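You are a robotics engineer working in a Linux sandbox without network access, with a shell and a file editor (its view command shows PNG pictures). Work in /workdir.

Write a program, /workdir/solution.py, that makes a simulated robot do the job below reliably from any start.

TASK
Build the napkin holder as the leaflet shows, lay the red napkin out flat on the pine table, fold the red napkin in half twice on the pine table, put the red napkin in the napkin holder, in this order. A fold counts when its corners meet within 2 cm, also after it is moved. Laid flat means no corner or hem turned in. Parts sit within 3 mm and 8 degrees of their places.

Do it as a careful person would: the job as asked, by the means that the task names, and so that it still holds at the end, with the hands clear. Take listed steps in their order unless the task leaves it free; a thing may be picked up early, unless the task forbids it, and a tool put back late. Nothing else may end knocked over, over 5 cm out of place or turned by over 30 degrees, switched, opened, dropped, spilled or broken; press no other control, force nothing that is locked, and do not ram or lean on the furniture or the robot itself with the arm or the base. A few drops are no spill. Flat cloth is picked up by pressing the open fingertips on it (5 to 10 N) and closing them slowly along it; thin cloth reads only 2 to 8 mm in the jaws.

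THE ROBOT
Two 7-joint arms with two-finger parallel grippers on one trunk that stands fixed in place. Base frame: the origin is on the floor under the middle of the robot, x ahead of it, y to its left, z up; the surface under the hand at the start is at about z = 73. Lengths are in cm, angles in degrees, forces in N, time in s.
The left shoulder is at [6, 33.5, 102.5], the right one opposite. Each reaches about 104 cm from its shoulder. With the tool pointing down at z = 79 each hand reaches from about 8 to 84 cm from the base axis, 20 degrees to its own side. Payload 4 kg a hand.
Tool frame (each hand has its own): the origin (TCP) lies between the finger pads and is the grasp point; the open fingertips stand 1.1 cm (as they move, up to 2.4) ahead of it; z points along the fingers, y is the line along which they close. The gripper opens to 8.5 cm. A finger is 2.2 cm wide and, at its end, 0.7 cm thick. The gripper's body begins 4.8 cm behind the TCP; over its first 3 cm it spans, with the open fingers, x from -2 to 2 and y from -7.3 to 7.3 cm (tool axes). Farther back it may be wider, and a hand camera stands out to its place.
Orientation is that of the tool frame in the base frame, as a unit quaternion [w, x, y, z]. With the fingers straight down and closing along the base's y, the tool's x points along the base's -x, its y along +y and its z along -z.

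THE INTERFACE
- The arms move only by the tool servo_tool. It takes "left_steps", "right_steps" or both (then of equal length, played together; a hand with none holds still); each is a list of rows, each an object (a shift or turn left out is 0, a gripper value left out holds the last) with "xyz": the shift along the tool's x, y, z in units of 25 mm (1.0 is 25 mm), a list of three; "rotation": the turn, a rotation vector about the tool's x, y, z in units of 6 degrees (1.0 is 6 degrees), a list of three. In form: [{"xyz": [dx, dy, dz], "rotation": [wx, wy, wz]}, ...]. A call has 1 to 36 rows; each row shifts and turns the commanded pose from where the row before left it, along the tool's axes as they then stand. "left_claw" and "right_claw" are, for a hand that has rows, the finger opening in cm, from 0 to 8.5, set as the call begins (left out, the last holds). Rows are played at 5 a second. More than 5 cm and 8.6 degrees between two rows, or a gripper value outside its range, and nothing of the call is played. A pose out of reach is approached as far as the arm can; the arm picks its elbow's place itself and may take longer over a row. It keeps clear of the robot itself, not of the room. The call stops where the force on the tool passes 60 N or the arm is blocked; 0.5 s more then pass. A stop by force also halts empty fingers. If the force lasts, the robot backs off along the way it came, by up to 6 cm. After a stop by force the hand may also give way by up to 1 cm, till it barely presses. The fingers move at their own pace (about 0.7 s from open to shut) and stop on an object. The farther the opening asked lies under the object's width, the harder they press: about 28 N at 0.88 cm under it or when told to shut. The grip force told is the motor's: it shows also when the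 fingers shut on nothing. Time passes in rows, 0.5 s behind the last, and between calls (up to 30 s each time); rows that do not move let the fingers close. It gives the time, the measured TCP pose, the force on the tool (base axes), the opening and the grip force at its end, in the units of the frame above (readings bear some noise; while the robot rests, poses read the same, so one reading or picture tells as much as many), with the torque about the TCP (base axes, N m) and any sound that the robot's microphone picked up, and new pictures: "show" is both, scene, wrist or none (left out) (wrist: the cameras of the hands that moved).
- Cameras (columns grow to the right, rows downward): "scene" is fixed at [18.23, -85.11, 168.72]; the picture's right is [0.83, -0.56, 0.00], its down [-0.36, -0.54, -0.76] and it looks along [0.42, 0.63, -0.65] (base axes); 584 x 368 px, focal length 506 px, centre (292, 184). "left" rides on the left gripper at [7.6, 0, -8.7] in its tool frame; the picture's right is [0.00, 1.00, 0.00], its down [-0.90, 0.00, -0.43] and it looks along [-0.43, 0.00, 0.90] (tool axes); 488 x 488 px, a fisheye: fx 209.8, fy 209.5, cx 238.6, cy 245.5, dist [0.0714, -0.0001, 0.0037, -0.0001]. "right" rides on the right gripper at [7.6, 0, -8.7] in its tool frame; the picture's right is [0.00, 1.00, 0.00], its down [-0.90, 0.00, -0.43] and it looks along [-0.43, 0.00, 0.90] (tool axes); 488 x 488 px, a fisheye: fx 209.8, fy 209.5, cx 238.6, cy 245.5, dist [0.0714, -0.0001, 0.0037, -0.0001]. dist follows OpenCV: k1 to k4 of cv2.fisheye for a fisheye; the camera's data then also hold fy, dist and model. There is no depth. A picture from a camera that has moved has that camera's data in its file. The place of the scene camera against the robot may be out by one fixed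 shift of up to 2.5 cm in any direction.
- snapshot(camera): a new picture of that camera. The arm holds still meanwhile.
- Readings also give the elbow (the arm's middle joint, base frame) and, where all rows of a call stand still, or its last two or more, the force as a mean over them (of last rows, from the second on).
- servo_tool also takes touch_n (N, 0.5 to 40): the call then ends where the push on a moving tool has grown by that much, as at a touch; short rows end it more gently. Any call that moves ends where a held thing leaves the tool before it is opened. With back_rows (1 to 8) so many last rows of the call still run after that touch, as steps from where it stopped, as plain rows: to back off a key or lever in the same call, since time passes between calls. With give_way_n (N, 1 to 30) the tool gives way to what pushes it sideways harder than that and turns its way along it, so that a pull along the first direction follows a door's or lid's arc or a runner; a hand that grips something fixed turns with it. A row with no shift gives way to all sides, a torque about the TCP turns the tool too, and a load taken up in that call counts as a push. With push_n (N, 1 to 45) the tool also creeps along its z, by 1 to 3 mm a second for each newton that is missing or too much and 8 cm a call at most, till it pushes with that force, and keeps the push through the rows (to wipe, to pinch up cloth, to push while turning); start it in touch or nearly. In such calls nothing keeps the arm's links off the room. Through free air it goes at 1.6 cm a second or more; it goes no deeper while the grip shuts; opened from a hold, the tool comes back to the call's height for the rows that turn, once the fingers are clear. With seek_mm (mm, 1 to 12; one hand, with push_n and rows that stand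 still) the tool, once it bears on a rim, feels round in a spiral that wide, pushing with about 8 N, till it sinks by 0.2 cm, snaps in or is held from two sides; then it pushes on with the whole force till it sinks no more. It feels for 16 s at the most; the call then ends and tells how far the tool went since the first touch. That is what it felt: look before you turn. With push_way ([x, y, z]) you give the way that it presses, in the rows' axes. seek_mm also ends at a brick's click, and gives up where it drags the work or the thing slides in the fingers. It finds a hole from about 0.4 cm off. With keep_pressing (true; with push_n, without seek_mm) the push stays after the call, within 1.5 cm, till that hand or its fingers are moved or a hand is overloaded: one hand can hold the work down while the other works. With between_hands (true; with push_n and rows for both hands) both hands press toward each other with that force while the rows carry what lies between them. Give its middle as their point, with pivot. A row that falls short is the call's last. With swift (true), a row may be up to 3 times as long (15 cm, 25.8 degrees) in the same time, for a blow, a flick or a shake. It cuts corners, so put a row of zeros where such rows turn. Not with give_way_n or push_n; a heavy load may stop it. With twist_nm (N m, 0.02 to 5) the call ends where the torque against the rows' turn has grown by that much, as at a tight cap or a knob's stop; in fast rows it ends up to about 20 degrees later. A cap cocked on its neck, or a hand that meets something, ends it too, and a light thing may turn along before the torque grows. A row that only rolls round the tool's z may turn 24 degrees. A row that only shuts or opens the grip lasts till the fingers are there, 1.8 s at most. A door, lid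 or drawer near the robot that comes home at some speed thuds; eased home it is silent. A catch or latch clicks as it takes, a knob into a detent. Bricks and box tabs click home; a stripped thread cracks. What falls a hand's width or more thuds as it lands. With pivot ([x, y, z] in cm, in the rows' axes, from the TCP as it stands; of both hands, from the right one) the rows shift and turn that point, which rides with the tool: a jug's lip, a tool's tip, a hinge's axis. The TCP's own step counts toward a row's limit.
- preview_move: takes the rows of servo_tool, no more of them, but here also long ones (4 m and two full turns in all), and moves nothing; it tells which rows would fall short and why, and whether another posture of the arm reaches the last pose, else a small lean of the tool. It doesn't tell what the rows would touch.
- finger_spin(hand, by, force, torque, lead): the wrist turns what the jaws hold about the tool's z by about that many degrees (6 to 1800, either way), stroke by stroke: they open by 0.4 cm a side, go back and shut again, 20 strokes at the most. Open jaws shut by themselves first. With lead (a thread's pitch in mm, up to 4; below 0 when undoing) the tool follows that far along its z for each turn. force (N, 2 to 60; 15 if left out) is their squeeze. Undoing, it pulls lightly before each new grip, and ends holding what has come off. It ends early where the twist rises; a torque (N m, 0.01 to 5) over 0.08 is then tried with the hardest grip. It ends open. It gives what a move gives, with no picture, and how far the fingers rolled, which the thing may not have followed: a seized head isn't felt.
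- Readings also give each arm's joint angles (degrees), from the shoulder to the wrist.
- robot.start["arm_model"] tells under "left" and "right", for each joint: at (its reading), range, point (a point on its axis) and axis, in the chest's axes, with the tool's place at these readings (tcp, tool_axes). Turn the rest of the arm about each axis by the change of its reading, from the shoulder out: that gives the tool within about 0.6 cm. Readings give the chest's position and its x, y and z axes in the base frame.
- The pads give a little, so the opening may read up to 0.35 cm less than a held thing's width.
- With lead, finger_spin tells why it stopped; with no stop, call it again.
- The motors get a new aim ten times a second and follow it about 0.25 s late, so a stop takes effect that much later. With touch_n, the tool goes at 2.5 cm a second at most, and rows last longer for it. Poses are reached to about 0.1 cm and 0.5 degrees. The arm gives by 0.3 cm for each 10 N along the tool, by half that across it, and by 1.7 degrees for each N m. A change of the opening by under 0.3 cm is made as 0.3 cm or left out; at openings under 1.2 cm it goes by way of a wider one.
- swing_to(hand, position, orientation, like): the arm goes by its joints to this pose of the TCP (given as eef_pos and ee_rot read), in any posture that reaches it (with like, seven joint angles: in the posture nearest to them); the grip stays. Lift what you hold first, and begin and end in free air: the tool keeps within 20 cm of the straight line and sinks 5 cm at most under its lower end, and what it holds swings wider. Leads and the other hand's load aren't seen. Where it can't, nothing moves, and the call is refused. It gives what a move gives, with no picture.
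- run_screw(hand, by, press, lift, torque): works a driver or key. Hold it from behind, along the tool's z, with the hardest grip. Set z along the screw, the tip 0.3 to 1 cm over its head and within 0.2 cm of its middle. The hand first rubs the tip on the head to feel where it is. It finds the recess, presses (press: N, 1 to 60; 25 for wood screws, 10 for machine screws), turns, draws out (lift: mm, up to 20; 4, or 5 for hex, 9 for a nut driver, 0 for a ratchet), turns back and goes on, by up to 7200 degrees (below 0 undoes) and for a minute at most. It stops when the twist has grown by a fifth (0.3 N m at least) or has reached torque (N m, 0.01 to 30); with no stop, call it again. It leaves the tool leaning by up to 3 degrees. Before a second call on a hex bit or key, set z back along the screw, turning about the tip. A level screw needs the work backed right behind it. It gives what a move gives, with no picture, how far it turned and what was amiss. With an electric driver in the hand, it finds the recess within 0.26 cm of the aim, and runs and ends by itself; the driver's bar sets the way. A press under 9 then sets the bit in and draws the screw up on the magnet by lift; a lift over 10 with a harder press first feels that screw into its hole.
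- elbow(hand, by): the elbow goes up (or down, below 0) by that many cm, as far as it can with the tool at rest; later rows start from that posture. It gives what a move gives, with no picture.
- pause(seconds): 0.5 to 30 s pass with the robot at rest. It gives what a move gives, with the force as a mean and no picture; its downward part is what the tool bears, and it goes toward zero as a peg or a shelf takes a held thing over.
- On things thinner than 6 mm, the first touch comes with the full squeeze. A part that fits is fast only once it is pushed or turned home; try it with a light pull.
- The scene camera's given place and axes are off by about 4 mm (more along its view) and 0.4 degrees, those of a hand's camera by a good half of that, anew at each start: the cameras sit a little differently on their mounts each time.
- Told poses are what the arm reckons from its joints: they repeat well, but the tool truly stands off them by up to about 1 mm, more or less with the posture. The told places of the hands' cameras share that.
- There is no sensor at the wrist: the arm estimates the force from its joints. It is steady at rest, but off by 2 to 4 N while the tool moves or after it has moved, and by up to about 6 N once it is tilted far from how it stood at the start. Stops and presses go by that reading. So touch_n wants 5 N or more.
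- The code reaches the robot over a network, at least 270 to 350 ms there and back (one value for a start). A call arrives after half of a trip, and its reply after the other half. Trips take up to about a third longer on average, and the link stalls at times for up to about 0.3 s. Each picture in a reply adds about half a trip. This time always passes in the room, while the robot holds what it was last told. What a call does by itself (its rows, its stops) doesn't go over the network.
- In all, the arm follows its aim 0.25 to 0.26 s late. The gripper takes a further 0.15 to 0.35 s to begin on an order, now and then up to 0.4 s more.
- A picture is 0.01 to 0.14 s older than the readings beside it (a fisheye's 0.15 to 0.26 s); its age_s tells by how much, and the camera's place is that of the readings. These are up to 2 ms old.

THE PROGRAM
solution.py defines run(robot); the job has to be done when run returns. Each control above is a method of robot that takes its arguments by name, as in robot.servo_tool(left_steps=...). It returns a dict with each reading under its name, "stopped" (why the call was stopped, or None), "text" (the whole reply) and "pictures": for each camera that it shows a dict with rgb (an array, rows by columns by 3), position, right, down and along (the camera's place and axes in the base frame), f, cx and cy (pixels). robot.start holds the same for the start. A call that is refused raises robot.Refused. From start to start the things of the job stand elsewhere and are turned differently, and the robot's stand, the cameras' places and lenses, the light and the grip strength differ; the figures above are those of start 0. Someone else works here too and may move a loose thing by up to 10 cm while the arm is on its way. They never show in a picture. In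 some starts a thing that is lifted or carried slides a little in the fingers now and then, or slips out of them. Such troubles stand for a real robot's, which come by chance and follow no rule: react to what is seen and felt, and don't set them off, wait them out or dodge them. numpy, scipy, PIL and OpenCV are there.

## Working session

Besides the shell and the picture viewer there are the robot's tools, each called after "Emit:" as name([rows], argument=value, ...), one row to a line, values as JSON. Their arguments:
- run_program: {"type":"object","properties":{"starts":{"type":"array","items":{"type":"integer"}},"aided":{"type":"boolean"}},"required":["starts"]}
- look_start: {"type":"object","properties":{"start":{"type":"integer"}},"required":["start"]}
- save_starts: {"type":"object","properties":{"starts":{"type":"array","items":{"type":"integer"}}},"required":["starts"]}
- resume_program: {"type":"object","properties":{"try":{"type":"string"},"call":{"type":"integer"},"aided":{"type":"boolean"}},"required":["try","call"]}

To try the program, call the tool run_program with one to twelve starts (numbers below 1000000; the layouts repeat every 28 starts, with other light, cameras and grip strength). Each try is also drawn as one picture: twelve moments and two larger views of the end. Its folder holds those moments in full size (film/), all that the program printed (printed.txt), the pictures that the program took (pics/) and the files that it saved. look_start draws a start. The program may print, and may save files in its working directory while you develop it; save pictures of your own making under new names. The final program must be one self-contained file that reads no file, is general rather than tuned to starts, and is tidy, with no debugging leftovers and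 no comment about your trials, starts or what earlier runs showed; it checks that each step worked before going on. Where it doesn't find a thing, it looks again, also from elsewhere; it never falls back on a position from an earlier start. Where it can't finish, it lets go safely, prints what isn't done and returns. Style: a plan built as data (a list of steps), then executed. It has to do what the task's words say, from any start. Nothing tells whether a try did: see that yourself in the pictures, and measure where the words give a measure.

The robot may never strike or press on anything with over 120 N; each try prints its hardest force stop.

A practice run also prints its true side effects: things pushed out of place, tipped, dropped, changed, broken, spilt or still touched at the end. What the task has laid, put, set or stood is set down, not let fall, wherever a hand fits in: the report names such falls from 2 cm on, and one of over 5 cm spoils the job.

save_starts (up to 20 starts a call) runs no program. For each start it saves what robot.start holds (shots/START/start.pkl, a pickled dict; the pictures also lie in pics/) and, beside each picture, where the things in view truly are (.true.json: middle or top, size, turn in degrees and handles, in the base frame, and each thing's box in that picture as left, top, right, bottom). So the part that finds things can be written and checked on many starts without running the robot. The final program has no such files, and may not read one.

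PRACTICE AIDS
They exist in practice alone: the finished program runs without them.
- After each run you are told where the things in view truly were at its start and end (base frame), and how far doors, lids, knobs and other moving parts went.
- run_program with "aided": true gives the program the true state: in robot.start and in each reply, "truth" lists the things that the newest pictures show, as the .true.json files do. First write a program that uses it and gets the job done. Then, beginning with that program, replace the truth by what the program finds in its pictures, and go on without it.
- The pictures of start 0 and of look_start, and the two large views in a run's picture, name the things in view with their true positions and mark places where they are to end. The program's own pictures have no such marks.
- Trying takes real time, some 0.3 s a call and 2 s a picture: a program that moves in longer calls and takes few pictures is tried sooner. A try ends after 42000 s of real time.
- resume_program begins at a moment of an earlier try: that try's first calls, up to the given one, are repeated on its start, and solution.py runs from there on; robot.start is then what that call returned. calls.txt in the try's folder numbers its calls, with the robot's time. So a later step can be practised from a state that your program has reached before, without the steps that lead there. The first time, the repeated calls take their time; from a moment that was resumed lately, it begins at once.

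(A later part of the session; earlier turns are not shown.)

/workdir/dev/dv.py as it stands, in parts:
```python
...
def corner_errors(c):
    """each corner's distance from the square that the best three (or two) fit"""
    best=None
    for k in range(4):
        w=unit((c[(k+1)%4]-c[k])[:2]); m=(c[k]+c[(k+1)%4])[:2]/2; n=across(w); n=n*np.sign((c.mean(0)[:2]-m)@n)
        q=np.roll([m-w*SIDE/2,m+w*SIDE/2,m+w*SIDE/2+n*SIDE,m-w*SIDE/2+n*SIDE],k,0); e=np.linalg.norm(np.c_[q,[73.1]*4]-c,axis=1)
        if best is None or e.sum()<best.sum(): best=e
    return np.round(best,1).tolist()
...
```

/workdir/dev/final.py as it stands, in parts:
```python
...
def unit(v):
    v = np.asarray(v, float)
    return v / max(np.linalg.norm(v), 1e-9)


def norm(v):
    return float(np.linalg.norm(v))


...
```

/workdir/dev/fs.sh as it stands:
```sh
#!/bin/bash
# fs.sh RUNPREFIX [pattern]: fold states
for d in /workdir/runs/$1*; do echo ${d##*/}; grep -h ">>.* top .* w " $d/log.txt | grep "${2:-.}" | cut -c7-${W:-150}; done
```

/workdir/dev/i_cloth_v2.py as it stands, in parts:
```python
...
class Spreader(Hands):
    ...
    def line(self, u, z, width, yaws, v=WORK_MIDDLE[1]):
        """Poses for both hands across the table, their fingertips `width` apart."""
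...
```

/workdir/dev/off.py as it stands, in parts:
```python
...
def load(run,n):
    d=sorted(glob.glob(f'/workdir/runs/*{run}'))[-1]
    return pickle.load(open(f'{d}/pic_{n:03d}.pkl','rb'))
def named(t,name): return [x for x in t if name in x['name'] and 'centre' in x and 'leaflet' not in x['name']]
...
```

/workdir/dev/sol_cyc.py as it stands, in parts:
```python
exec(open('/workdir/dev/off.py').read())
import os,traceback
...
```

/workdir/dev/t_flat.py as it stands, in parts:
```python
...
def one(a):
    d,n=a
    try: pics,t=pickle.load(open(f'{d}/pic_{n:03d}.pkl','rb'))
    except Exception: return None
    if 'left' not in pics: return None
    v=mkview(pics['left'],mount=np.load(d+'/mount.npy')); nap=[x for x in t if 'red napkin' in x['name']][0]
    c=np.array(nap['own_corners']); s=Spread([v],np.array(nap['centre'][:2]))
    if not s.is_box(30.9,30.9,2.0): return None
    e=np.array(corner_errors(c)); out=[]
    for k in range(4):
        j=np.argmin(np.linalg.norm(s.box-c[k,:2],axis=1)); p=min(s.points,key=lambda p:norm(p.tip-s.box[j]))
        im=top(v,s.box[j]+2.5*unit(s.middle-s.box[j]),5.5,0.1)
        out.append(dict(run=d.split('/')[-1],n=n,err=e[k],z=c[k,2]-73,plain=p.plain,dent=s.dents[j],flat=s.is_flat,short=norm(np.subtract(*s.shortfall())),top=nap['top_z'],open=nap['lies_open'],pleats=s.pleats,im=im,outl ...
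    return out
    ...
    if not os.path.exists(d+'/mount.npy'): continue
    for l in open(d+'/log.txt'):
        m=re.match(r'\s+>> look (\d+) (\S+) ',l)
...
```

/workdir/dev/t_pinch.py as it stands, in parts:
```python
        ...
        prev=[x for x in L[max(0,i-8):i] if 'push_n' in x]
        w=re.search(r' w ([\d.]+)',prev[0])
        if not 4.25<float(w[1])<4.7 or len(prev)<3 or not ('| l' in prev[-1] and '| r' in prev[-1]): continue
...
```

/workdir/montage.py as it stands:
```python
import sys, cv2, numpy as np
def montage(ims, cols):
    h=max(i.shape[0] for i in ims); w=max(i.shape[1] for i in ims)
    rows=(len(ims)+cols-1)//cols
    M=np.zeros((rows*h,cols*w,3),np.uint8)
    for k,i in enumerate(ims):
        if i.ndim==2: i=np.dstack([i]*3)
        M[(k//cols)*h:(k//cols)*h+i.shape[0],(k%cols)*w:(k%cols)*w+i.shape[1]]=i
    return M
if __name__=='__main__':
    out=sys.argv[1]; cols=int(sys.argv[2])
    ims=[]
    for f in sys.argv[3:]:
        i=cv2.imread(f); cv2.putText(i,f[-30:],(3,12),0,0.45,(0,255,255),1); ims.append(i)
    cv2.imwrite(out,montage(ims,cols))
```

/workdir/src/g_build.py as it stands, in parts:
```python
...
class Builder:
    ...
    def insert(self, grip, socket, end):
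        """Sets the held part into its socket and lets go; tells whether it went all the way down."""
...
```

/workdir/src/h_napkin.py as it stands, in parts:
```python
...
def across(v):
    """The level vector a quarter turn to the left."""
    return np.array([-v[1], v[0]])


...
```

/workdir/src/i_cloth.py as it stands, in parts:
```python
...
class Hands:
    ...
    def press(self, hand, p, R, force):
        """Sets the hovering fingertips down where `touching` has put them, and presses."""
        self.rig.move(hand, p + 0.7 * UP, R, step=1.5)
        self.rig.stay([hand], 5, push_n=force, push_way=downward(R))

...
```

Emit:
run_program(starts=[1036,1039,1048,1054,1011,1015,1030,1033,1034,1041,1045,1050], aided=true)

```text
start 1036: the program ran to its end; ended at 1302 s after 517 calls; force stops 0; side effects: napkin is still touched; picture: runs/065_start1036/film.png
truly, at the start (base frame, cm): napkin holder middle [71.3, -5.6, 75.0], turned -99.0 degrees; long picket fence middle [77.6, -35.0, 76.3], turned 72.0 degrees; long picket fence middle [74.9, -29.2, 76.3], turned -99.0 degrees; long picket fence middle [69.8, -28.4, 76.3], turned -99.0 degrees; turned green tree middle [62.5, -31.9, 77.4], turned 30.0 degrees; turned green tree middle [66.7, -40.5, 76.2], turned 153.0 degrees; turned green tree middle [52.2, -18.6, 76.2], turned 127.0 degrees; turned green tree middle [56.4, -25.2, 77.4], turned 179.0 degrees; red napkin middle [89.1, 25.2, 74.4], its own corners [[91.4, 28.7, 73.1], [98.2, 23.6, 74.1], [93.4, 14.5, 73.3], [77.2, 32.9, 73.2]], 34% lying open; pine table top [64.9, -26.4, 73.0], turned -100.0 degrees; napkin holder top [71.3, -5.6, 75.8], turned -99.0 degrees; brown project board middle [70.0, -13.8, 73.6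], turned -99.0 degrees
truly, at the end (base frame, cm): napkin holder middle [71.3, -5.6, 75.0], turned -99.0 degrees; long picket fence middle [77.6, -35.0, 76.3], turned 72.0 degrees; long picket fence middle [74.9, -29.2, 76.3], turned -99.0 degrees; long picket fence middle [69.8, -28.4, 76.3], turned -99.0 degrees; turned green tree middle [62.5, -31.9, 77.4], turned 30.0 degrees; turned green tree middle [66.7, -40.5, 76.2], turned 153.0 degrees; turned green tree middle [52.2, -18.6, 76.2], turned 127.0 degrees; turned green tree middle [56.4, -25.2, 77.4], turned 179.0 degrees; red napkin middle [52.7, 33.2, 73.7], its own corners [[40.9, 25.1, 73.5], [46.1, 46.0, 74.2], [67.5, 36.3, 73.4], [57.0, 20.6, 73.6]], 46% lying open; pine table top [64.9, -26.4, 73.0], turned -100.0 degrees; napkin holder top [71.3, -5.6, 75.8], turned -99.0 degrees
71 flat 1 108s e0.4 P4.4 1 0.2 0.3 pl0.0
154 flat 1 160s e0.5 P3.4 1 0.7 0.8 pl0.0
349 flat 1 438s e0.6 P4.4 0 2.3 2.4 pl12.1
CAP time 517

start 1039: the program ran to its end; ended at 1304 s after 509 calls; force stops 0; side effects: napkin is still touched; picture: runs/065_start1039/film.png
truly, at the start (base frame, cm): napkin holder middle [69.4, -4.7, 75.0], turned -98.0 degrees; long picket fence middle [78.8, -29.0, 76.3], turned -98.0 degrees; long picket fence middle [63.1, -23.9, 76.3], turned 77.0 degrees; long picket fence middle [70.6, -28.5, 76.3], turned -131.0 degrees; turned green tree middle [68.4, -38.9, 76.2], turned 139.0 degrees; turned green tree middle [61.0, -41.4, 74.3], turned -166.0 degrees; turned green tree middle [46.5, -25.2, 76.2], turned 42.0 degrees; turned green tree middle [51.6, -11.6, 76.2], turned 23.0 degrees; red napkin middle [79.8, 27.4, 74.6], its own corners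 [[85.2, 32.0, 73.1], [86.3, 22.6, 73.2], [80.0, 18.2, 73.1], [71.8, 37.9, 73.1]], 33% lying open; pine table top [63.5, -25.4, 73.0], turned -98.0 degrees; napkin holder top [69.4, -4.7, 75.8], turned -98.0 degrees; brown project board middle [68.3, -12.9, 73.6], turned -98.0 degrees
truly, at the end (base frame, cm): napkin holder middle [69.4, -4.7, 75.0], turned -98.0 degrees; long picket fence middle [78.8, -29.0, 76.3], turned -98.0 degrees; long picket fence middle [63.1, -23.9, 76.3], turned 77.0 degrees; long picket fence middle [70.6, -28.5, 76.3], turned -131.0 degrees; turned green tree middle [68.4, -38.9, 76.2], turned 139.0 degrees; turned green tree middle [61.0, -41.4, 74.3], turned -166.0 degrees; turned green tree middle [46.5, -25.2, 76.2], turned 42.0 degrees; turned green tree middle [51.6, -11.6, 76.2], turned 23.0 degrees; red napkin middle [57.6, 32.6, 102.4], its own corners [[55.5, 19.9, 106.7], [54.9, 19.8, 107.5], [61.5, 37.7, 88.3], [59.6, 48.2, 108.6]], 20% lying open; napkin holder top [69.4, -4.7, 75.8], turned -98.0 degrees
71 flat 1 109s e0.4 P3.4 1 0.6 0.7 pl0.0
196 flat 1 265s e1.5 P4.4 1 0.6 1.3 pl0.0
249 flat 1 82s e0.3 P3.4 1 0.6 0.6 pl0.0
477 flat 1 550s e2.9 P4.4 0 1.7 2.1 pl1.8
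CAP time 509

start 1048: the program ran to its end; ended at 1301 s after 492 calls; force stops 0; side effects: napkin is still touched; picture: runs/065_start1048/film.png
truly, at the start (base frame, cm): napkin holder middle [69.9, -11.6, 75.0], turned -101.0 degrees; long picket fence middle [77.0, -44.2, 76.3], turned 93.0 degrees; long picket fence middle [69.5, -33.8, 76.3], turned 117.0 degrees; long picket fence middle [65.2, -45.9, 75.8], turned -71.0 degrees; turned green tree middle [57.2, -45.8, 76.2], turned -74.0 degrees; turned green tree middle [59.0, -37.0, 77.4], turned 108.0 degrees; turned green tree middle [49.5, -21.6, 76.2], turned -150.0 degrees; turned green tree middle [44.6, -29.9, 76.2], turned 140.0 degrees; red napkin middle [86.1, 19.6, 74.5], its own corners [[90.6, 21.0, 73.1], [91.4, 12.1, 74.5], [79.2, 6.1, 73.4], [80.7, 33.7, 73.1]], 39% lying open; pine table top [62.8, -31.9, 73.0], turned -101.0 degrees; napkin holder top [69.9, -11.6, 75.8], turned -101.0 degrees; brown project board middle [68.3, -19.8, 73.6], turned -101.0 degrees
truly, at the end (base frame, cm): napkin holder middle [69.9, -11.6, 75.0], turned -101.0 degrees; long picket fence middle [77.0, -44.2, 76.3], turned 93.0 degrees; long picket fence middle [69.5, -33.8, 76.3], turned 117.0 degrees; long picket fence middle [65.2, -45.9, 75.8], turned -71.0 degrees; turned green tree middle [57.2, -45.8, 76.2], turned -74.0 degrees; turned green tree middle [59.0, -37.0, 77.4], turned 108.0 degrees; red napkin middle [56.8, 29.5, 73.1], its own corners [[74.8, 41.8, 73.1], [45.2, 46.1, 73.7], [39.1, 16.9, 73.4], [69.6, 11.6, 73.1]], 98% lying open; pine table top [62.8, -31.9, 73.0], turned -101.0 degrees; napkin holder top [69.9, -11.6, 75.8], turned -101.0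 degrees; brown project board middle [68.3, -19.8, 73.6], turned -101.0 degrees; carton leaflet middle [88.4, 71.4, 86.3], turned -101.0 degrees
73 flat 1 114s e0.4 P4.4 1 0.2 0.7 pl0.0
125 flat 1 86s e0.3 P3.4 0 1.0 2.8 pl0.0
450 flat 1 840s e2.0 P4.4 0 25.6 26.9 pl0.0
CAP time 492

start 1054: the program ran to its end; ended at 1304 s after 512 calls; force stops 0; side effects: none; picture: runs/065_start1054/film.png
truly, at the start (base frame, cm): napkin holder middle [69.3, -9.5, 75.0], turned -101.0 degrees; long picket fence middle [77.1, -34.3, 76.3], turned -101.0 degrees; long picket fence middle [72.0, -33.3, 76.3], turned -101.0 degrees; long picket fence middle [62.0, -34.6, 76.3], turned -24.0 degrees; turned green tree middle [60.6, -43.0, 76.2], turned -138.0 degrees; turned green tree middle [67.8, -43.2, 76.2], turned -144.0 degrees; turned green tree middle [57.0, -25.0, 77.4], turned -107.0 degrees; turned green tree middle [48.0, -20.9, 76.2], turned 81.0 degrees; red napkin middle [91.2, 19.5, 74.6], its own corners [[95.7, 21.1, 73.1], [96.5, 12.6, 73.2], [85.6, 10.5, 73.1], [88.3, 32.8, 73.1]], 36% lying open; pine table top [62.1, -29.8, 73.0], turned -101.0 degrees; napkin holder top [69.3, -9.5, 75.8], turned -101.0 degrees; brown project board middle [67.7, -17.7, 73.6], turned -101.0 degrees
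truly, at the end (base frame, cm): napkin holder middle [69.3, -9.5, 75.0], turned -101.0 degrees; long picket fence middle [77.1, -34.3, 76.3], turned -101.0 degrees; long picket fence middle [72.0, -33.3, 76.3], turned -101.0 degrees; long picket fence middle [62.0, -34.6, 76.3], turned -24.0 degrees; turned green tree middle [60.6, -43.0, 76.2], turned -138.0 degrees; turned green tree middle [67.8, -43.2, 76.2], turned -144.0 degrees; turned green tree middle [57.0, -25.0, 77.4], turned -107.0 degrees; turned green tree middle [48.0, -20.9, 76.2], turned 81.0 degrees; red napkin middle [42.9, 33.6, 72.2], its own corners [[31.7, 21.0, 65.6], [52.2, 19.6, 73.1], [60.9, 45.0, 73.2], [36.9, 50.2, 66.5]], 73% lying open; pine table top [62.1, -29.8, 73.0], turned -101.0 degrees; napkin holder top [69.3, -9.5, 75.8], turned -101.0 degrees; brown project board middle [67.7, -17.7, 73.6], turned -101.0 degrees
73 flat 1 114s e0.2 P4.4 0 1.5 2.6 pl0.0
226 flat 1 344s e2.1 P3.4 1 0.4 0.5 pl0.0
CAP time 512

start 1011: the program ran to its end; ended at 1163 s after 475 calls; force stops 0; side effects: napkin is still touched; picture: runs/065_start1011/film.png
truly, at the start (base frame, cm): napkin holder middle [69.4, -4.7, 75.0], turned -98.0 degrees; long picket fence middle [78.8, -29.0, 76.3], turned -98.0 degrees; long picket fence middle [63.1, -23.9, 76.3], turned 77.0 degrees; long picket fence middle [70.6, -28.5, 76.3], turned -131.0 degrees; turned green tree middle [68.4, -38.9, 76.2], turned 139.0 degrees; turned green tree middle [61.0, -41.4, 74.3], turned -166.0 degrees; turned green tree middle [46.5, -25.2, 76.2], turned 42.0 degrees; turned green tree middle [51.6, -11.6, 76.2], turned 23.0 degrees; red napkin middle [79.8, 27.4, 74.6], its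 own corners [[85.2, 32.0, 73.1], [86.3, 22.6, 73.2], [80.0, 18.2, 73.1], [71.8, 37.9, 73.1]], 33% lying open; pine table top [63.5, -25.4, 73.0], turned -98.0 degrees; napkin holder top [69.4, -4.7, 75.8], turned -98.0 degrees
truly, at the end (base frame, cm): napkin holder middle [69.4, -4.7, 75.0], turned -98.0 degrees; long picket fence middle [78.8, -29.0, 76.3], turned -98.0 degrees; long picket fence middle [63.1, -23.9, 76.3], turned 77.0 degrees; long picket fence middle [70.6, -28.5, 76.3], turned -131.0 degrees; turned green tree middle [68.4, -38.9, 76.2], turned 139.0 degrees; turned green tree middle [61.0, -41.4, 74.3], turned -166.0 degrees; turned green tree middle [46.5, -25.2, 76.2], turned 42.0 degrees; turned green tree middle [51.6, -11.6, 76.2], turned 23.0 degrees; red napkin middle [48.5, 50.4, 73.4], its own corners [[50.3, 59.5, 76.0], [50.2, 59.9, 76.1], [49.2, 59.2, 75.3], [48.8, 58.7, 74.7]], 26% lying open; pine table top [63.5, -25.4, 73.0], turned -98.0 degrees; napkin holder top [69.4, -4.7, 75.8], turned -98.0 degrees; brown project board middle [68.3, -12.9, 73.6], turned -98.0 degrees
71 flat 1 103s e0.3 P3.4 1 0.2 1.2 pl0.0
277 flat 1 460s e0.4 P4.4 1 0.8 0.9 pl0.0
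421 flat 1 318s e1.0 P3.4 1 0.6 1.3 pl0.0
F2 -27 True max 2.2 
corner 0.33

start 1015: the program ran to its end; ended at 1237 s after 488 calls; force stops 0; side effects: none; picture: runs/065_start1015/film.png
truly, at the start (base frame, cm): napkin holder middle [65.4, -14.5, 75.0], turned -97.0 degrees; long picket fence middle [58.1, -49.6, 73.6], turned 20.0 degrees; long picket fence middle [67.6, -40.7, 76.3], turned 112.0 degrees; long picket fence middle [74.4, -41.9, 76.3], turned 63.0 degrees; turned green tree middle [61.0, -34.4, 77.4], turned -56.0 degrees; turned green tree middle [59.7, -40.2, 77.4], turned -69.0 degrees; turned green tree middle [54.5, -34.1, 77.4], turned -164.0 degrees; turned green tree middle [47.8, -22.8, 76.2], turned -117.0 degrees; red napkin middle [76.7, 23.4, 74.6], its own corners [[79.9, 24.8, 73.1], [81.3, 17.2, 73.1], [73.6, 13.2, 73.1], [72.3, 35.4, 73.1]], 31% lying open; pine table top [60.5, -33.8, 73.0], turned -96.0 degrees; napkin holder top [65.4, -14.5, 75.8], turned -97.0 degrees; brown project board middle [64.5, -22.7, 73.6], turned -97.0 degrees
truly, at the end (base frame, cm): napkin holder middle [65.4, -14.5, 75.0], turned -97.0 degrees; long picket fence middle [58.1, -49.6, 73.6], turned 20.0 degrees; long picket fence middle [67.6, -40.7, 76.3], turned 112.0 degrees; long picket fence middle [74.4, -41.9, 76.3], turned 63.0 degrees; turned green tree middle [61.0, -34.4, 77.4], turned -56.0 degrees; turned green tree middle [59.7, -40.2, 77.4], turned -69.0 degrees; turned green tree middle [54.5, -34.1, 77.4], turned -164.0 degrees; turned green tree middle [47.8, -22.8, 76.2], turned -117.0 degrees; red napkin middle [44.8, 26.5, 73.4], its own corners [[51.8, 18.1, 74.2], [51.2, 18.1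, 73.3], [50.3, 18.2, 73.1], [49.9, 19.4, 73.4]], 26% lying open; pine table top [60.5, -33.8, 73.0], turned -96.0 degrees; napkin holder top [65.4, -14.5, 75.8], turned -97.0 degrees; brown project board middle [64.5, -22.7, 73.6], turned -97.0 degrees
73 flat 1 113s e0.5 P3.4 1 0.6 1.1 pl0.0
406 flat 1 829s e1.3 P4.4 0 26.9 27.8 pl0.0
460 flat 1 94s e0.8 P3.4 1 1.1 1.9 pl0.0
F2 -25 True max 2.4

start 1030: the program ran to its end; ended at 981 s after 388 calls; force stops 0; side effects: none; picture: runs/065_start1030/film.png
truly, at the start (base frame, cm): napkin holder middle [72.1, -11.5, 75.0], turned -94.0 degrees; long picket fence middle [66.9, -38.8, 76.3], turned 118.0 degrees; long picket fence middle [78.9, -30.6, 76.3], turned -1.0 degrees; long picket fence middle [76.9, -46.9, 73.6], turned 162.0 degrees; turned green tree middle [73.8, -35.1, 77.4], turned -111.0 degrees; turned green tree middle [66.1, -46.8, 76.2], turned 56.0 degrees; turned green tree middle [54.0, -23.2, 76.2], turned 72.0 degrees; turned green tree middle [50.8, -31.0, 76.2], turned -42.0 degrees; red napkin middle [88.5, 22.4, 74.4], its own corners [[91.2, 25.4, 73.0], [95.7, 18.2, 73.4], [91.0, 9.9, 73.3], [78.3, 32.1, 73.2]], 34% lying open; pine table top [67.3, -32.5, 73.0], turned -94.0 degrees; napkin holder top [72.1, -11.5, 75.8], turned -94.0 degrees
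truly, at the end (base frame, cm): napkin holder middle [72.1, -11.5, 75.0], turned -94.0 degrees; long picket fence middle [66.9, -38.8, 76.3], turned 118.0 degrees; long picket fence middle [78.9, -30.6, 76.3], turned -1.0 degrees; long picket fence middle [76.9, -46.9, 73.6], turned 162.0 degrees; turned green tree middle [73.8, -35.1, 77.4], turned -111.0 degrees; turned green tree middle [66.1, -46.8, 76.2], turned 56.0 degrees; turned green tree middle [54.0, -23.2, 76.2], turned 72.0 degrees; turned green tree middle [50.8, -31.0, 76.2], turned -42.0 degrees; red napkin middle [49.5, 27.7, 73.3], its own corners [[56.8, 19.5, 73.6], [55.3, 20.7, 74.4], [55.9, 20.1, 73.1], [56.5, 20.0, 73.4]], 27% lying open; pine table top [67.3, -32.5, 73.0], turned -94.0 degrees; napkin holder top [72.1, -11.5, 75.8], turned -94.0 degrees; brown project board middle [71.4, -19.8, 73.6], turned -94.0 degrees
70 flat 1 108s e0.6 P4.4 1 0.6 1.3 pl0.0
173 flat 1 205s e1.4 P3.4 1 0.7 1.2 pl0.0
360 flat 1 445s e0.9 P4.4 1 0.7 2.2 pl0.0
F2 -25 True max 2.1

start 1033: the program ran to its end; ended at 1301 s after 519 calls; force stops 0; side effects: none; picture: runs/065_start1033/film.png
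truly, at the start (base frame, cm): napkin holder middle [63.3, -0.6, 75.0], turned -87.0 degrees; long picket fence middle [73.6, -23.9, 76.3], turned 28.0 degrees; long picket fence middle [60.3, -22.9, 76.3], turned 100.0 degrees; long picket fence middle [66.5, -23.2, 76.3], turned -87.0 degrees; turned green tree middle [70.1, -38.4, 74.3], turned -170.0 degrees; turned green tree middle [61.2, -36.3, 76.2], turned 165.0 degrees; turned green tree middle [54.5, -19.2, 77.4], turned -30.0 degrees; turned green tree middle [45.9, -25.3, 76.2], turned 12.0 degrees; red napkin middle [67.9, 32.5, 74.5], its own corners [[70.3, 36.4, 73.1], [75.3, 29.3, 73.4], [72.6, 20.1, 73.1], [56.8, 39.3, 73.1]], 34% lying open; pine table top [61.2, -22.0, 73.0], turned -87.0 degrees; napkin holder top [63.3, -0.6, 75.8], turned -87.0 degrees; brown project board middle [63.7, -8.8, 73.6], turned -87.0 degrees
truly, at the end (base frame, cm): napkin holder middle [63.3, -0.6, 75.0], turned -87.0 degrees; long picket fence middle [73.6, -23.9, 76.3], turned 28.0 degrees; long picket fence middle [60.3, -22.9, 76.3], turned 100.0 degrees; long picket fence middle [66.5, -23.2, 76.3], turned -87.0 degrees; turned green tree middle [70.1, -38.4, 74.3], turned -170.0 degrees; turned green tree middle [61.2, -36.3, 76.2], turned 165.0 degrees; turned green tree middle [54.5, -19.2, 77.4], turned -30.0 degrees; turned green tree middle [45.9, -25.3, 76.2], turned 12.0 degrees; red napkin middle [32.8, 34.6, 73.6], its own corners [[27.2, 20.7, 73.2], [28.8, 49.8, 73.4], [47.2, 44.2, 74.2], [30.0, 19.8, 74.9]], 51% lying open; pine table top [61.2, -22.0, 73.0], turned -87.0 degrees; napkin holder top [63.3, -0.6, 75.8], turned -87.0 degrees; brown project board middle [63.7, -8.8, 73.6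], turned -87.0 degrees; green t-shirt middle [75.7, -58.2, 76.3], its own corners (two of the hem, then the upper outer ends) [[69.2, -59.2, 73.1], [74.0, -58.5, 73.1], [79.5, -68.0, 73.1], [69.9, -51.2, 73.1]], the middle of its top edge [83.6, -59.2, 73.2], 19% lying open
73 flat 1 116s e1.5 P3.4 1 0.6 1.5 pl0.0
468 flat 1 925s e1.0 P4.4 0 1.3 1.5 pl2.7
CAP time 519

start 1034: the program ran to its end; ended at 1303 s after 504 calls; force stops 0; side effects: none; picture: runs/065_start1034/film.png
truly, at the start (base frame, cm): napkin holder middle [65.0, -3.8, 75.0], turned -90.0 degrees; long picket fence middle [70.1, -39.1, 75.7], turned -67.0 degrees; long picket fence middle [72.2, -26.6, 76.3], turned -90.0 degrees; long picket fence middle [67.0, -26.6, 76.3], turned -90.0 degrees; turned green tree middle [61.9, -41.6, 74.3], turned 1.0 degrees; turned green tree middle [58.5, -29.8, 77.4], turned 117.0 degrees; turned green tree middle [52.7, -24.8, 77.4], turned -2.0 degrees; turned green tree middle [44.1, -28.3, 76.2], turned 159.0 degrees; red napkin middle [69.8, 32.1, 74.9], its own corners [[73.8, 34.3, 73.1], [74.3, 23.9, 76.5], [67.7, 21.4, 73.1], [61.7, 42.5, 73.2]], 35% lying open; pine table top [61.8, -25.0, 73.0], turned -90.0 degrees; napkin holder top [65.0, -3.8, 75.8], turned -90.0 degrees; brown project board middle [65.0, -12.1, 73.6], turned -90.0 degrees; green t-shirt middle [74.5, -62.0, 76.3], its own corners (two of the hem, then the upper outer ends) [[67.9, -62.6, 73.1], [72.8, -62.1, 73.1], [77.8, -71.9, 73.1], [69.1, -54.7, 73.1]], the middle of its top edge [82.3, -63.3, 73.2], 19% lying open; napkin holder leaflet middle [91.5, -12.2, 86.3], turned -90.0 degrees
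truly, at the end (base frame, cm): napkin holder middle [65.0, -3.8, 75.0], turned -90.0 degrees; long picket fence middle [70.1, -39.1, 75.7], turned -67.0 degrees; long picket fence middle [72.2, -26.6, 76.3], turned -90.0 degrees; long picket fence middle [67.0, -26.6, 76.3], turned -90.0 degrees; turned green tree middle [61.9, -41.6, 74.3], turned 1.0 degrees; turned green tree middle [58.5, -29.8, 77.4], turned 117.0 degrees; turned green tree middle [52.7, -24.8, 77.4], turned -2.0 degrees; turned green tree middle [44.1, -28.3, 76.2], turned 159.0 degrees; red napkin middle [44.2, 34.7, 73.2], its own corners [[59.8, 50.4, 73.3], [59.7, 20.1, 73.7], [29.4, 19.1, 73.9], [28.7, 49.4, 73.3]], 96% lying open; pine table top [61.8, -25.0, 73.0], turned -90.0 degrees; napkin holder top [65.0, -3.8, 75.8], turned -90.0 degrees; brown project board middle [65.0, -12.1, 73.6], turned -90.0 degrees
71 flat 1 105s e0.5 P4.4 1 0.7 0.8 pl0.0
185 flat 1 241s e0.5 P3.4 0 1.3 2.8 pl0.0
277 flat 1 188s e0.7 P4.4 0 1.7 2.3 pl0.2
CAP time 504

start 1041: the program ran to its end; ended at 767 s after 302 calls; force stops 0; side effects: none; picture: runs/065_start1041/film.png
truly, at the start (base frame, cm): napkin holder middle [62.9, -7.4, 75.0], turned -91.0 degrees; long picket fence middle [70.8, -43.3, 73.6], turned -159.0 degrees; long picket fence middle [57.2, -39.8, 76.0], turned 121.0 degrees; long picket fence middle [64.6, -30.3, 76.3], turned -91.0 degrees; turned green tree middle [74.4, -28.5, 77.4], turned 94.0 degrees; turned green tree middle [56.7, -26.8, 77.4], turned -174.0 degrees; turned green tree middle [45.0, -20.8, 76.2], turned -70.0 degrees; turned green tree middle [40.8, -32.4, 74.3], turned 117.0 degrees; red napkin middle [70.7, 29.2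, 74.7], its own corners [[73.6, 33.2, 73.0], [77.6, 27.4, 75.1], [71.3, 16.2, 73.1], [62.1, 37.6, 73.8]], 32% lying open; pine table top [59.4, -28.7, 73.0], turned -91.0 degrees; napkin holder top [62.9, -7.4, 75.8], turned -91.0 degrees; brown project board middle [62.8, -15.7, 73.6], turned -91.0 degrees
truly, at the end (base frame, cm): napkin holder middle [62.9, -7.4, 75.0], turned -91.0 degrees; long picket fence middle [70.8, -43.3, 73.6], turned -159.0 degrees; long picket fence middle [57.2, -39.8, 76.0], turned 121.0 degrees; long picket fence middle [64.6, -30.3, 76.3], turned -91.0 degrees; turned green tree middle [74.4, -28.5, 77.4], turned 94.0 degrees; turned green tree middle [56.7, -26.8, 77.4], turned -174.0 degrees; turned green tree middle [45.0, -20.8, 76.2], turned -70.0 degrees; turned green tree middle [40.8, -32.4, 74.3], turned 117.0 degrees; red napkin middle [38.0, 30.5, 73.5], its own corners [[45.2, 22.2, 73.2], [45.2, 22.7, 73.4], [44.3, 22.4, 74.0], [45.3, 23.7, 73.1]], 25% lying open; pine table top [59.4, -28.7, 73.0], turned -91.0 degrees; napkin holder top [62.9, -7.4, 75.8], turned -91.0 degrees; brown project board middle [62.8, -15.7, 73.6], turned -91.0 degrees
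75 flat 1 111s e0.5 P3.4 1 0.7 0.7 pl0.0
127 flat 1 86s e0.5 P4.4 0 1.3 3.0 pl0.0
221 flat 1 204s e0.3 P3.4 1 0.3 0.5 pl0.0
274 flat 1 84s e0.8 P4.4 1 1.0 1.0 pl0.7
F2 -25 True max 1.9

start 1045: the program ran to its end; ended at 1036 s after 409 calls; force stops 0; side effects: none; picture: runs/065_start1045/film.png
truly, at the start (base frame, cm): napkin holder middle [62.5, -2.6, 75.0], turned -87.0 degrees; long picket fence middle [76.3, -24.7, 76.3], turned -87.0 degrees; long picket fence middle [71.1, -24.9, 76.3], turned -87.0 degrees; long picket fence middle [62.0, -31.5, 76.3], turned -165.0 degrees; turned green tree middle [77.2, -40.9, 74.3], turned -1.0 degrees; turned green tree middle [59.3, -22.6, 77.4], turned 110.0 degrees; turned green tree middle [42.6, -24.1, 76.2], turned -164.0 degrees; turned green tree middle [46.6, -14.9, 76.2], turned -57.0 degrees; red napkin middle [74.1, 35.9, 74.7], its own corners [[76.6, 38.3, 73.1], [82.1, 32.9, 73.6], [71.5, 30.0, 73.1], [66.7, 46.8, 73.1]], 30% lying open; pine table top [61.0, -23.5, 73.0], turned -89.0 degrees; napkin holder top [62.5, -2.6, 75.8], turned -87.0 degrees; brown project board middle [63.0, -10.9, 73.6], turned -87.0 degrees; green t-shirt middle [74.3, -60.2, 76.3], its own corners (two of the hem, then the upper outer ends) [[67.7, -60.9, 73.1], [72.6, -60.4, 73.1], [77.8, -70.1, 73.1], [68.8, -53.0, 73.1]], the middle of its top edge [82.1, -61.4, 73.2], 19% lying open
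truly, at the end (base frame, cm): napkin holder middle [62.5, -2.6, 75.0], turned -87.0 degrees; long picket fence middle [76.3, -24.7, 76.3], turned -87.0 degrees; long picket fence middle [71.1, -24.9, 76.3], turned -87.0 degrees; long picket fence middle [62.0, -31.5, 76.3], turned -165.0 degrees; turned green tree middle [77.2, -40.9, 74.3], turned -1.0 degrees; turned green tree middle [59.3, -22.6, 77.4], turned 110.0 degrees; turned green tree middle [42.6, -24.1, 76.2], turned -164.0 degrees; turned green tree middle [46.6, -14.9, 76.2], turned -57.0 degrees; red napkin middle [37.8, 34.5, 73.4], its own corners [[45.5, 26.7, 74.4], [44.6, 28.4, 74.1], [44.8, 27.2, 73.2], [44.7, 27.2, 74.8]], 26% lying open; napkin holder top [62.5, -2.6, 75.8], turned -87.0 degrees; brown project board middle [63.0, -10.9, 73.6], turned -87.0 degrees
73 flat 1 114s e0.3 P3.4 1 0.3 0.9 pl0.0
190 flat 1 246s e1.8 P4.4 1 1.1 1.8 pl0.0
381 flat 1 454s e1.9 P3.4 1 0.8 2.1 pl0.0
F2 -25 True max 1.9

start 1050: the program ran to its end; ended at 633 s after 251 calls; force stops 0; side effects: none; picture: runs/065_start1050/film.png
truly, at the start (base frame, cm): napkin holder middle [65.2, -10.3, 75.0], turned -88.0 degrees; long picket fence middle [78.3, -29.6, 76.3], turned 93.0 degrees; long picket fence middle [73.2, -32.8, 76.3], turned -88.0 degrees; long picket fence middle [68.0, -33.0, 76.3], turned -88.0 degrees; turned green tree middle [62.8, -35.7, 77.4], turned 69.0 degrees; turned green tree middle [68.9, -44.1, 76.2], turned 151.0 degrees; turned green tree middle [54.5, -36.5, 77.4], turned 168.0 degrees; turned green tree middle [48.9, -35.6, 76.2], turned 84.0 degrees; red napkin middle [67.3, 22.0, 74.9], its own corners [[70.7, 26.0, 73.1], [73.5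, 18.5, 73.3], [69.5, 11.4, 73.1], [58.7, 30.3, 73.3]], 31% lying open; pine table top [62.8, -31.7, 73.0], turned -88.0 degrees; napkin holder top [65.2, -10.3, 75.8], turned -88.0 degrees; brown project board middle [65.4, -18.6, 73.6], turned -88.0 degrees
truly, at the end (base frame, cm): napkin holder middle [65.2, -10.3, 75.0], turned -88.0 degrees; long picket fence middle [78.3, -29.6, 76.3], turned 93.0 degrees; long picket fence middle [73.2, -32.8, 76.3], turned -88.0 degrees; long picket fence middle [68.0, -33.0, 76.3], turned -88.0 degrees; turned green tree middle [62.8, -35.7, 77.4], turned 69.0 degrees; turned green tree middle [68.9, -44.1, 76.2], turned 151.0 degrees; turned green tree middle [54.5, -36.5, 77.4], turned 168.0 degrees; turned green tree middle [48.9, -35.6, 76.2], turned 84.0 degrees; red napkin middle [38.5, 26.3, 73.4], its own corners [[46.4, 18.9, 73.2], [45.0, 18.6, 73.2], [45.0, 18.6, 73.1], [45.9, 18.7, 73.1]], 26% lying open; pine table top [62.8, -31.7, 73.0], turned -88.0 degrees; napkin holder top [65.2, -10.3, 75.8], turned -88.0 degrees; brown project board middle [65.4, -18.6, 73.6], turned -88.0 degrees
71 flat 1 109s e0.5 P4.4 1 0.5 0.6 pl0.0
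116 flat 1 84s e0.4 P3.4 0 28.1 28.3 pl0.0
170 flat 1 96s e0.8 P4.4 0 1.1 1.3 pl0.2
223 flat 1 86s e0.5 P3.4 1 0.9 1.4 pl0.2
F2 -25 False max 1.4
```

```bash
cd /workdir && cat dev/tops.py dev/tm.py dev/show.py | head -50; W=100 bash dev/fs.sh 065 "F1"
```

```text
# tops.py RUN from [cols scale]
import sys,glob,cv2
sys.path.insert(0,'/workdir'); from montage import montage
fs=sorted(glob.glob(f'/workdir/runs/{sys.argv[1]}/top_*.png'),key=lambda f:int(f.split('top_')[1][:-4]))
a,b=(sys.argv[2].split('-')+['99999'])[:2]
fs=[f for f in fs if int(a)<=int(f.split('top_')[1][:-4])<=int(b)]
cols=int(sys.argv[3]) if len(sys.argv)>3 else 7; sc=float(sys.argv[4]) if len(sys.argv)>4 else 0.7
cv2.imwrite('/workdir/v/a.png',montage([cv2.resize(cv2.imread(f),None,fx=sc,fy=sc,interpolation=cv2.INTER_AREA) for f in fs],cols)); print(len(fs))
import cv2,sys,glob
sys.path.insert(0,'/workdir'); from montage import montage
cv2.imwrite('/workdir/v/a.png',montage([cv2.imread(f)[80:300,40:344] for r in sys.argv[2:] for f in sorted(glob.glob(f'/workdir/runs/{r}*/top_*.png'))],int(sys.argv[1])))
# show.py RUN|last cols scale n1 n2 ... : montage of the pictures of those calls
import sys,glob,pickle,cv2,numpy as np
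sys.path.insert(0,'/workdir'); from montage import montage
run=sorted(glob.glob('/workdir/runs/*'+(sys.argv[1] if sys.argv[1]!='last' else '')+'*'))[-1]
cols=int(sys.argv[2]); sc=float(sys.argv[3]); ims=[]
fs=sorted(glob.glob(run+'/pic_*.pkl'))
want=sys.argv[4:]
for f in fs:
    n=int(f[-7:-4])
    if want and not any((int(w.split('-')[0])<=n<=int(w.split('-')[-1])) for w in want): continue
    for c,p in pickle.load(open(f,'rb'))[0].items():
        i=cv2.resize(p['rgb'][...,::-1],None,fx=sc,fy=sc,interpolation=cv2.INTER_AREA if sc<1 else cv2.INTER_CUBIC); cv2.putText(i,f'{n} {c}',(3,14),0,0.5,(0,255,255),1); ims.append(i)
cv2.imwrite('/workdir/v/a.png',montage(ims,cols)); print(run,len(ims))
065_start1011
F1 71 0-3 0.1 0.1 0.2 | 1-2 1.0 0.5 0.0 top 74.3 w [8.52, 3.48]
F1 277 0-1 0.5 -0.6 0.4 | 3-2 0.7 -0.3 0.0 top 74.4 w [8.52, 3.52]
F1 421 0-1 -0.4 0.4 -0.4 | 3-2 -0.1 0.6 -1.1 top 74.3 w [8.52, 3.52]
065_start1015
F1 73 0-3 0.6 0.3 0.0 | 1-2 0.9 0.6 0.0 top 74.4 w [8.51, 3.47]
F1 460 0-3 1.5 1.0 -0.7 | 1-2 1.0 0.2 0.4 top 74.4 w [8.48, 3.47]
065_start1030
F1 70 0-1 0.4 0.4 0.3 | 3-2 1.1 0.7 0.0 top 74.4 w [8.51, 3.53]
F1 173 0-3 1.1 -0.3 -0.2 | 1-2 0.4 -0.6 -0.1 top 74.3 w [8.51, 3.47]
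F1 360 0-1 1.7 1.4 0.0 | 3-2 0.7 0.1 0.2 top 74.4 w [8.51, 3.53]
065_start1033
F1 73 0-3 0.2 -0.5 1.4 | 1-2 0.6 0.2 0.0 top 74.5 w [8.53, 3.48]
F1 468 0-3 1.2 -0.4 -0.4 | 1-2 1.3 -0.5 0.7 top 75.5 w [8.53, 3.48]
065_start1034
F1 71 0-3 0.0 0.0 0.7 | 1-2 0.8 0.1 0.2 top 74.1 w [8.51, 3.56]
F1 185 0-3 2.2 -1.7 0.3 | 1-2 -0.5 -1.1 -0.5 top 74.3 w [8.51, 3.53]
F1 277 0-3 -0.9 1.5 0.0 | 1-2 1.7 1.6 0.0 top 75.8 w [8.51, 3.53]
065_start1036
F1 71 0-3 0.3 -0.1 0.0 | 1-2 -0.1 0.1 0.1 top 74.2 w [8.52, 3.48]
F1 154 0-3 0.3 0.7 0.0 | 1-2 0.8 0.3 0.1 top 74.2 w [8.52, 3.48]
F1 349 0-3 -1.7 -1.7 0.0 | 1-2 1.1 -1.9 0.6 top 75.1 w [8.52, 3.48]
065_start1039
F1 71 0-3 0.4 0.3 0.4 | 1-2 0.6 0.4 0.1 top 74.2 w [8.53, 3.49]
F1 196 0-3 -0.6 -0.3 0.0 | 1-2 0.7 -0.6 -0.9 top 74.1 w [8.53, 3.53]
F1 249 0-3 -0.2 0.6 0.1 | 1-2 -0.6 -0.2 0.1 top 74.8 w [8.48, 3.53]
F1 477 0-1 0.2 0.6 1.6 | 3-2 -2.0 0.3 0.8 top 75.1 w [8.53, 3.49]
065_start1041
F1 75 0-3 0.4 0.1 0.6 | 1-2 0.6 0.3 0.0 top 74.3 w [8.52, 3.48]
F1 127 0-3 -0.1 1.3 -0.1 | 1-2 2.8 1.2 0.1 top 75.4 w [8.52, 3.48]
F1 221 0-3 0.5 -0.1 -0.1 | 1-2 -0.1 0.3 0.0 top 75.2 w [8.52, 3.48]
F1 274 0-3 0.1 -1.0 0.3 | 1-2 0.7 -0.7 0.1 top 75.2 w [8.52, 3.52]
065_start1045
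F1 73 0-3 0.1 0.3 0.1 | 1-2 0.8 0.2 0.4 top 74.3 w [8.51, 3.47]
F1 190 0-3 1.0 0.4 0.0 | 1-2 1.3 0.5 1.1 top 74.4 w [8.51, 3.47]
F1 381 0-3 0.6 0.3 0.4 | 1-2 -0.2 1.6 1.3 top 74.4 w [8.48, 3.47]
065_start1048
F1 73 0-3 -0.1 -0.2 0.7 | 1-2 -0.2 0.1 0.1 top 75.2 w [8.52, 3.48]
F1 125 0-3 2.6 -1.1 -0.2 | 1-2 -0.1 -1.0 0.0 top 74.3 w [8.47, 3.52]
065_start1050
F1 71 0-3 -0.5 0.2 0.1 | 1-2 0.4 0.5 0.0 top 74.1 w [8.52, 3.51]
F1 170 0-1 0.7 -1.1 0.3 | 3-2 -1.0 -0.5 0.0 top 74.7 w [8.52, 3.51]
F1 223 0-1 1.4 0.3 -0.1 | 3-2 0.8 0.1 -0.4 top 75.5 w [8.52, 3.48]
065_start1054
F1 73 0-3 0.6 -1.4 0.0 | 1-2 -2.2 -1.3 -0.5 top 74.4 w [8.52, 3.52]
F1 226 0-3 0.3 -0.3 0.0 | 1-2 0.5 0.3 0.0 top 74.4 w [8.52, 3.49]
```

```bash
cd /workdir && cat > dev/pre.py <<'E'
# pre.py RUN_start:n ... : flat top view before, and top view after, each fold
import cv2,sys,glob
sys.path.insert(0,'/workdir'); from montage import montage
a,b=[],[]
for w in sys.argv[1:]:
    r,n=w.split(':'); fs=sorted(glob.glob(f'/workdir/runs/*{r}/top_*.png')); fs=[f for f in fs if f.split('/')[-2]==fs[-1].split('/')[-2]]
    k=[int(f[-7:-4]) for f in fs].index(int(n)); a.append(cv2.imread(fs[k-1])[30:-30,30:-30]); b.append(cv2.imread(fs[k])[30:-30,30:-30]); cv2.putText(a[-1],w,(3,14),0,0.5,(0,255,255),1)
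cv2.imwrite('/workdir/v/a.png',montage(a+b,len(a)))
E
python dev/pre.py 1054:73 1048:125 1034:185 1041:127 1030:70 1036:71
```

```text
(no output)
```

View /workdir/v/a.png

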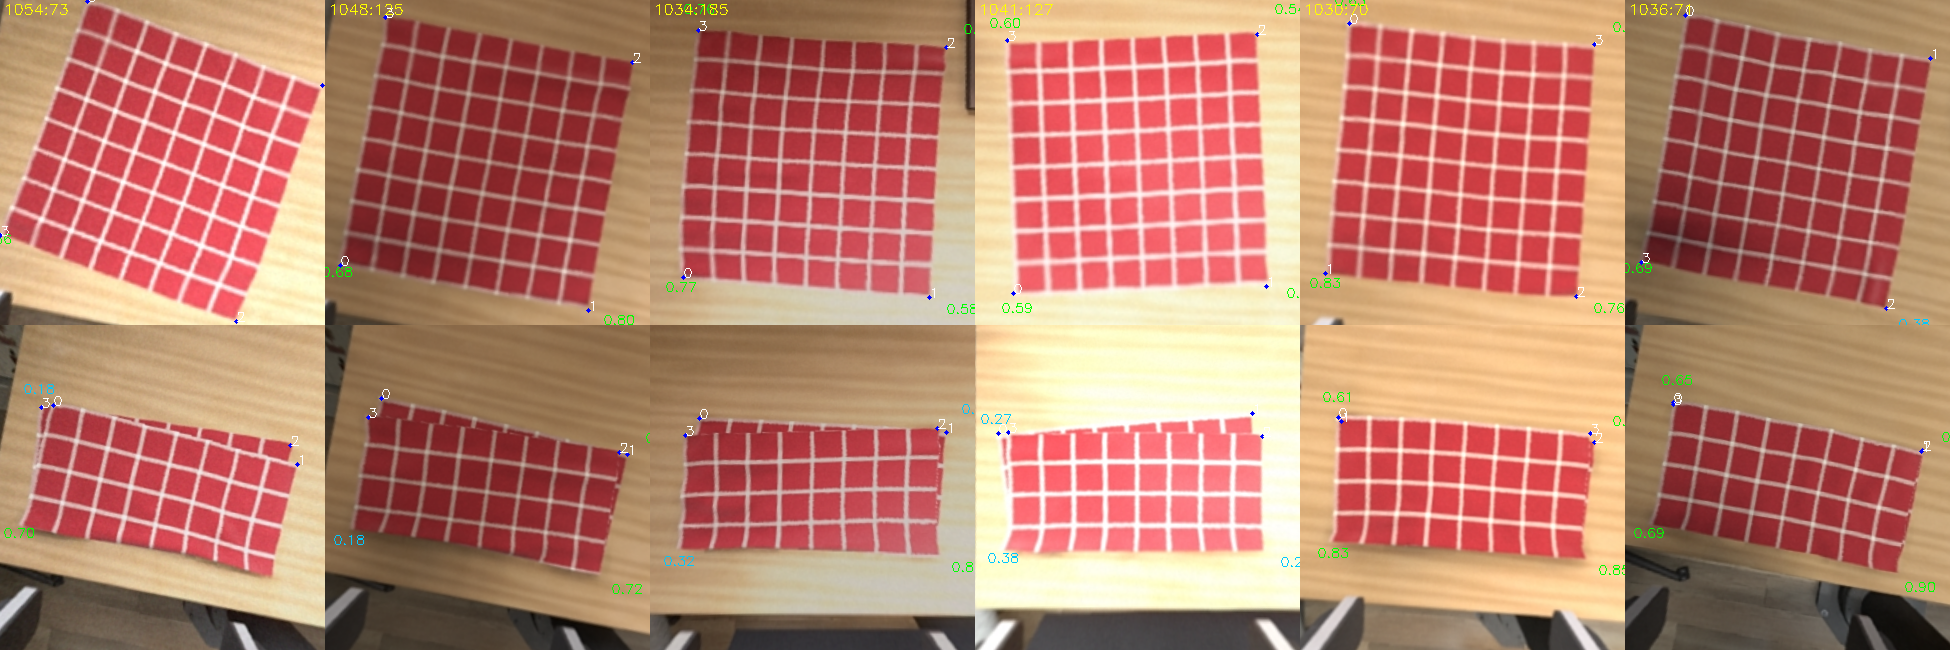

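```bash
cd /workdir && cat > dev/t_bias.py <<'E'
exec(open('/workdir/dev/off.py').read())
import re,os
rows=[]
for d in sorted(glob.glob('/workdir/runs/0[3-9]*')):
    if not os.path.exists(d+'/log.txt') or int(d.split('/')[-1][:3])<int(sys.argv[1]): continue
    look=pin=None; op=None
    for l in open(d+'/log.txt'):
        if '>> look' in l: prev=look; look=int(l.split()[2])
        if "'left_claw': 0.0" in l and "'right_claw': 0.0" in l: pin=[eval(x) for x in re.findall(r'\| [lr] (\[[^]]*\])',l)]; pl=look; w=re.findall(r' w ([\d.]+)',l); pop=op
        elif 'push_way' in l: op=re.findall(r' w ([\d.]+)',l)[0]
        if '>> F1' in l and pin and pl:
            n=int(l.split()[2])
            try: c0,c1=(np.array(named(pickle.load(open(f'{d}/pic_{k:03d}.pkl','rb'))[1],'red napkin')[0]['own_corners']) for k in (pl,n))
            except Exception as e: continue
            if max(corner_errors(c0))>1.0 or pl==n: continue
            L,Rr=np.array(pin)[:,:2]; fw=-across(unit(L-Rr)); 
            for hand,p,ww in zip('LR',(L,Rr),w):
                k=np.argsort(np.linalg.norm(c0[:,:2]-p,axis=1))[:2]; near,far=sorted(k,key=lambda i:c0[i,:2]@fw)
                a=unit((c0[far]-c0[near])[:2]); off=(p-(c0[far]+c0[near])[:2]/2)@a
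                oth=[i for i in range(4) if i not in k]; b=across(unit((c1[k].mean(0)-c1[oth].mean(0))[:2])); b*=np.sign(b[0])
                m=(c1[far]-c1[near])[:2]@b
                if abs(m)<6: rows.append((d.split('/')[-1],n,hand,off,m,float(ww),float(pop),norm(c0[far]-c0[near])))
            pin=None
pickle.dump(rows,open('/workdir/dev/bias.pkl','wb'))
im=np.full((500,900,3),255,np.uint8); X=lambda x:int(450+x*300); Y=lambda y:int(250-y*60)
for x in np.arange(-1.5,1.6,0.25): cv2.line(im,(X(x),0),(X(x),500),(220,220,220)); cv2.putText(im,f'{x}',(X(x),495),0,0.4,(0,0,0))
for y in range(-4,5): cv2.line(im,(0,Y(y)),(900,Y(y)),(220,220,220)); cv2.putText(im,f'{y}',(0,Y(y)),0,0.4,(0,0,0))
for r in rows: cv2.circle(im,(X(r[3]),Y(r[4])),4,(0,0,255) if r[2]=='L' else (255,0,0),-1 if r[6]>4.2 else 1)
cv2.imwrite('/workdir/v/a.png',im); print(len(rows))
for r in rows:
    if abs(r[4])>1.5: print(*r[:3],np.round(r[3:],2))
E
python dev/t_bias.py 30
```

```text
Traceback (most recent call last):
  File "/workdir/dev/t_bias.py", line 8, in <module>
    if '>> look' in l: prev=look; look=int(l.split()[2])
                                       ~~~^^^^^^^^^^^^^^
ValueError: invalid literal for int() with base 10: '[[31.7,'
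```

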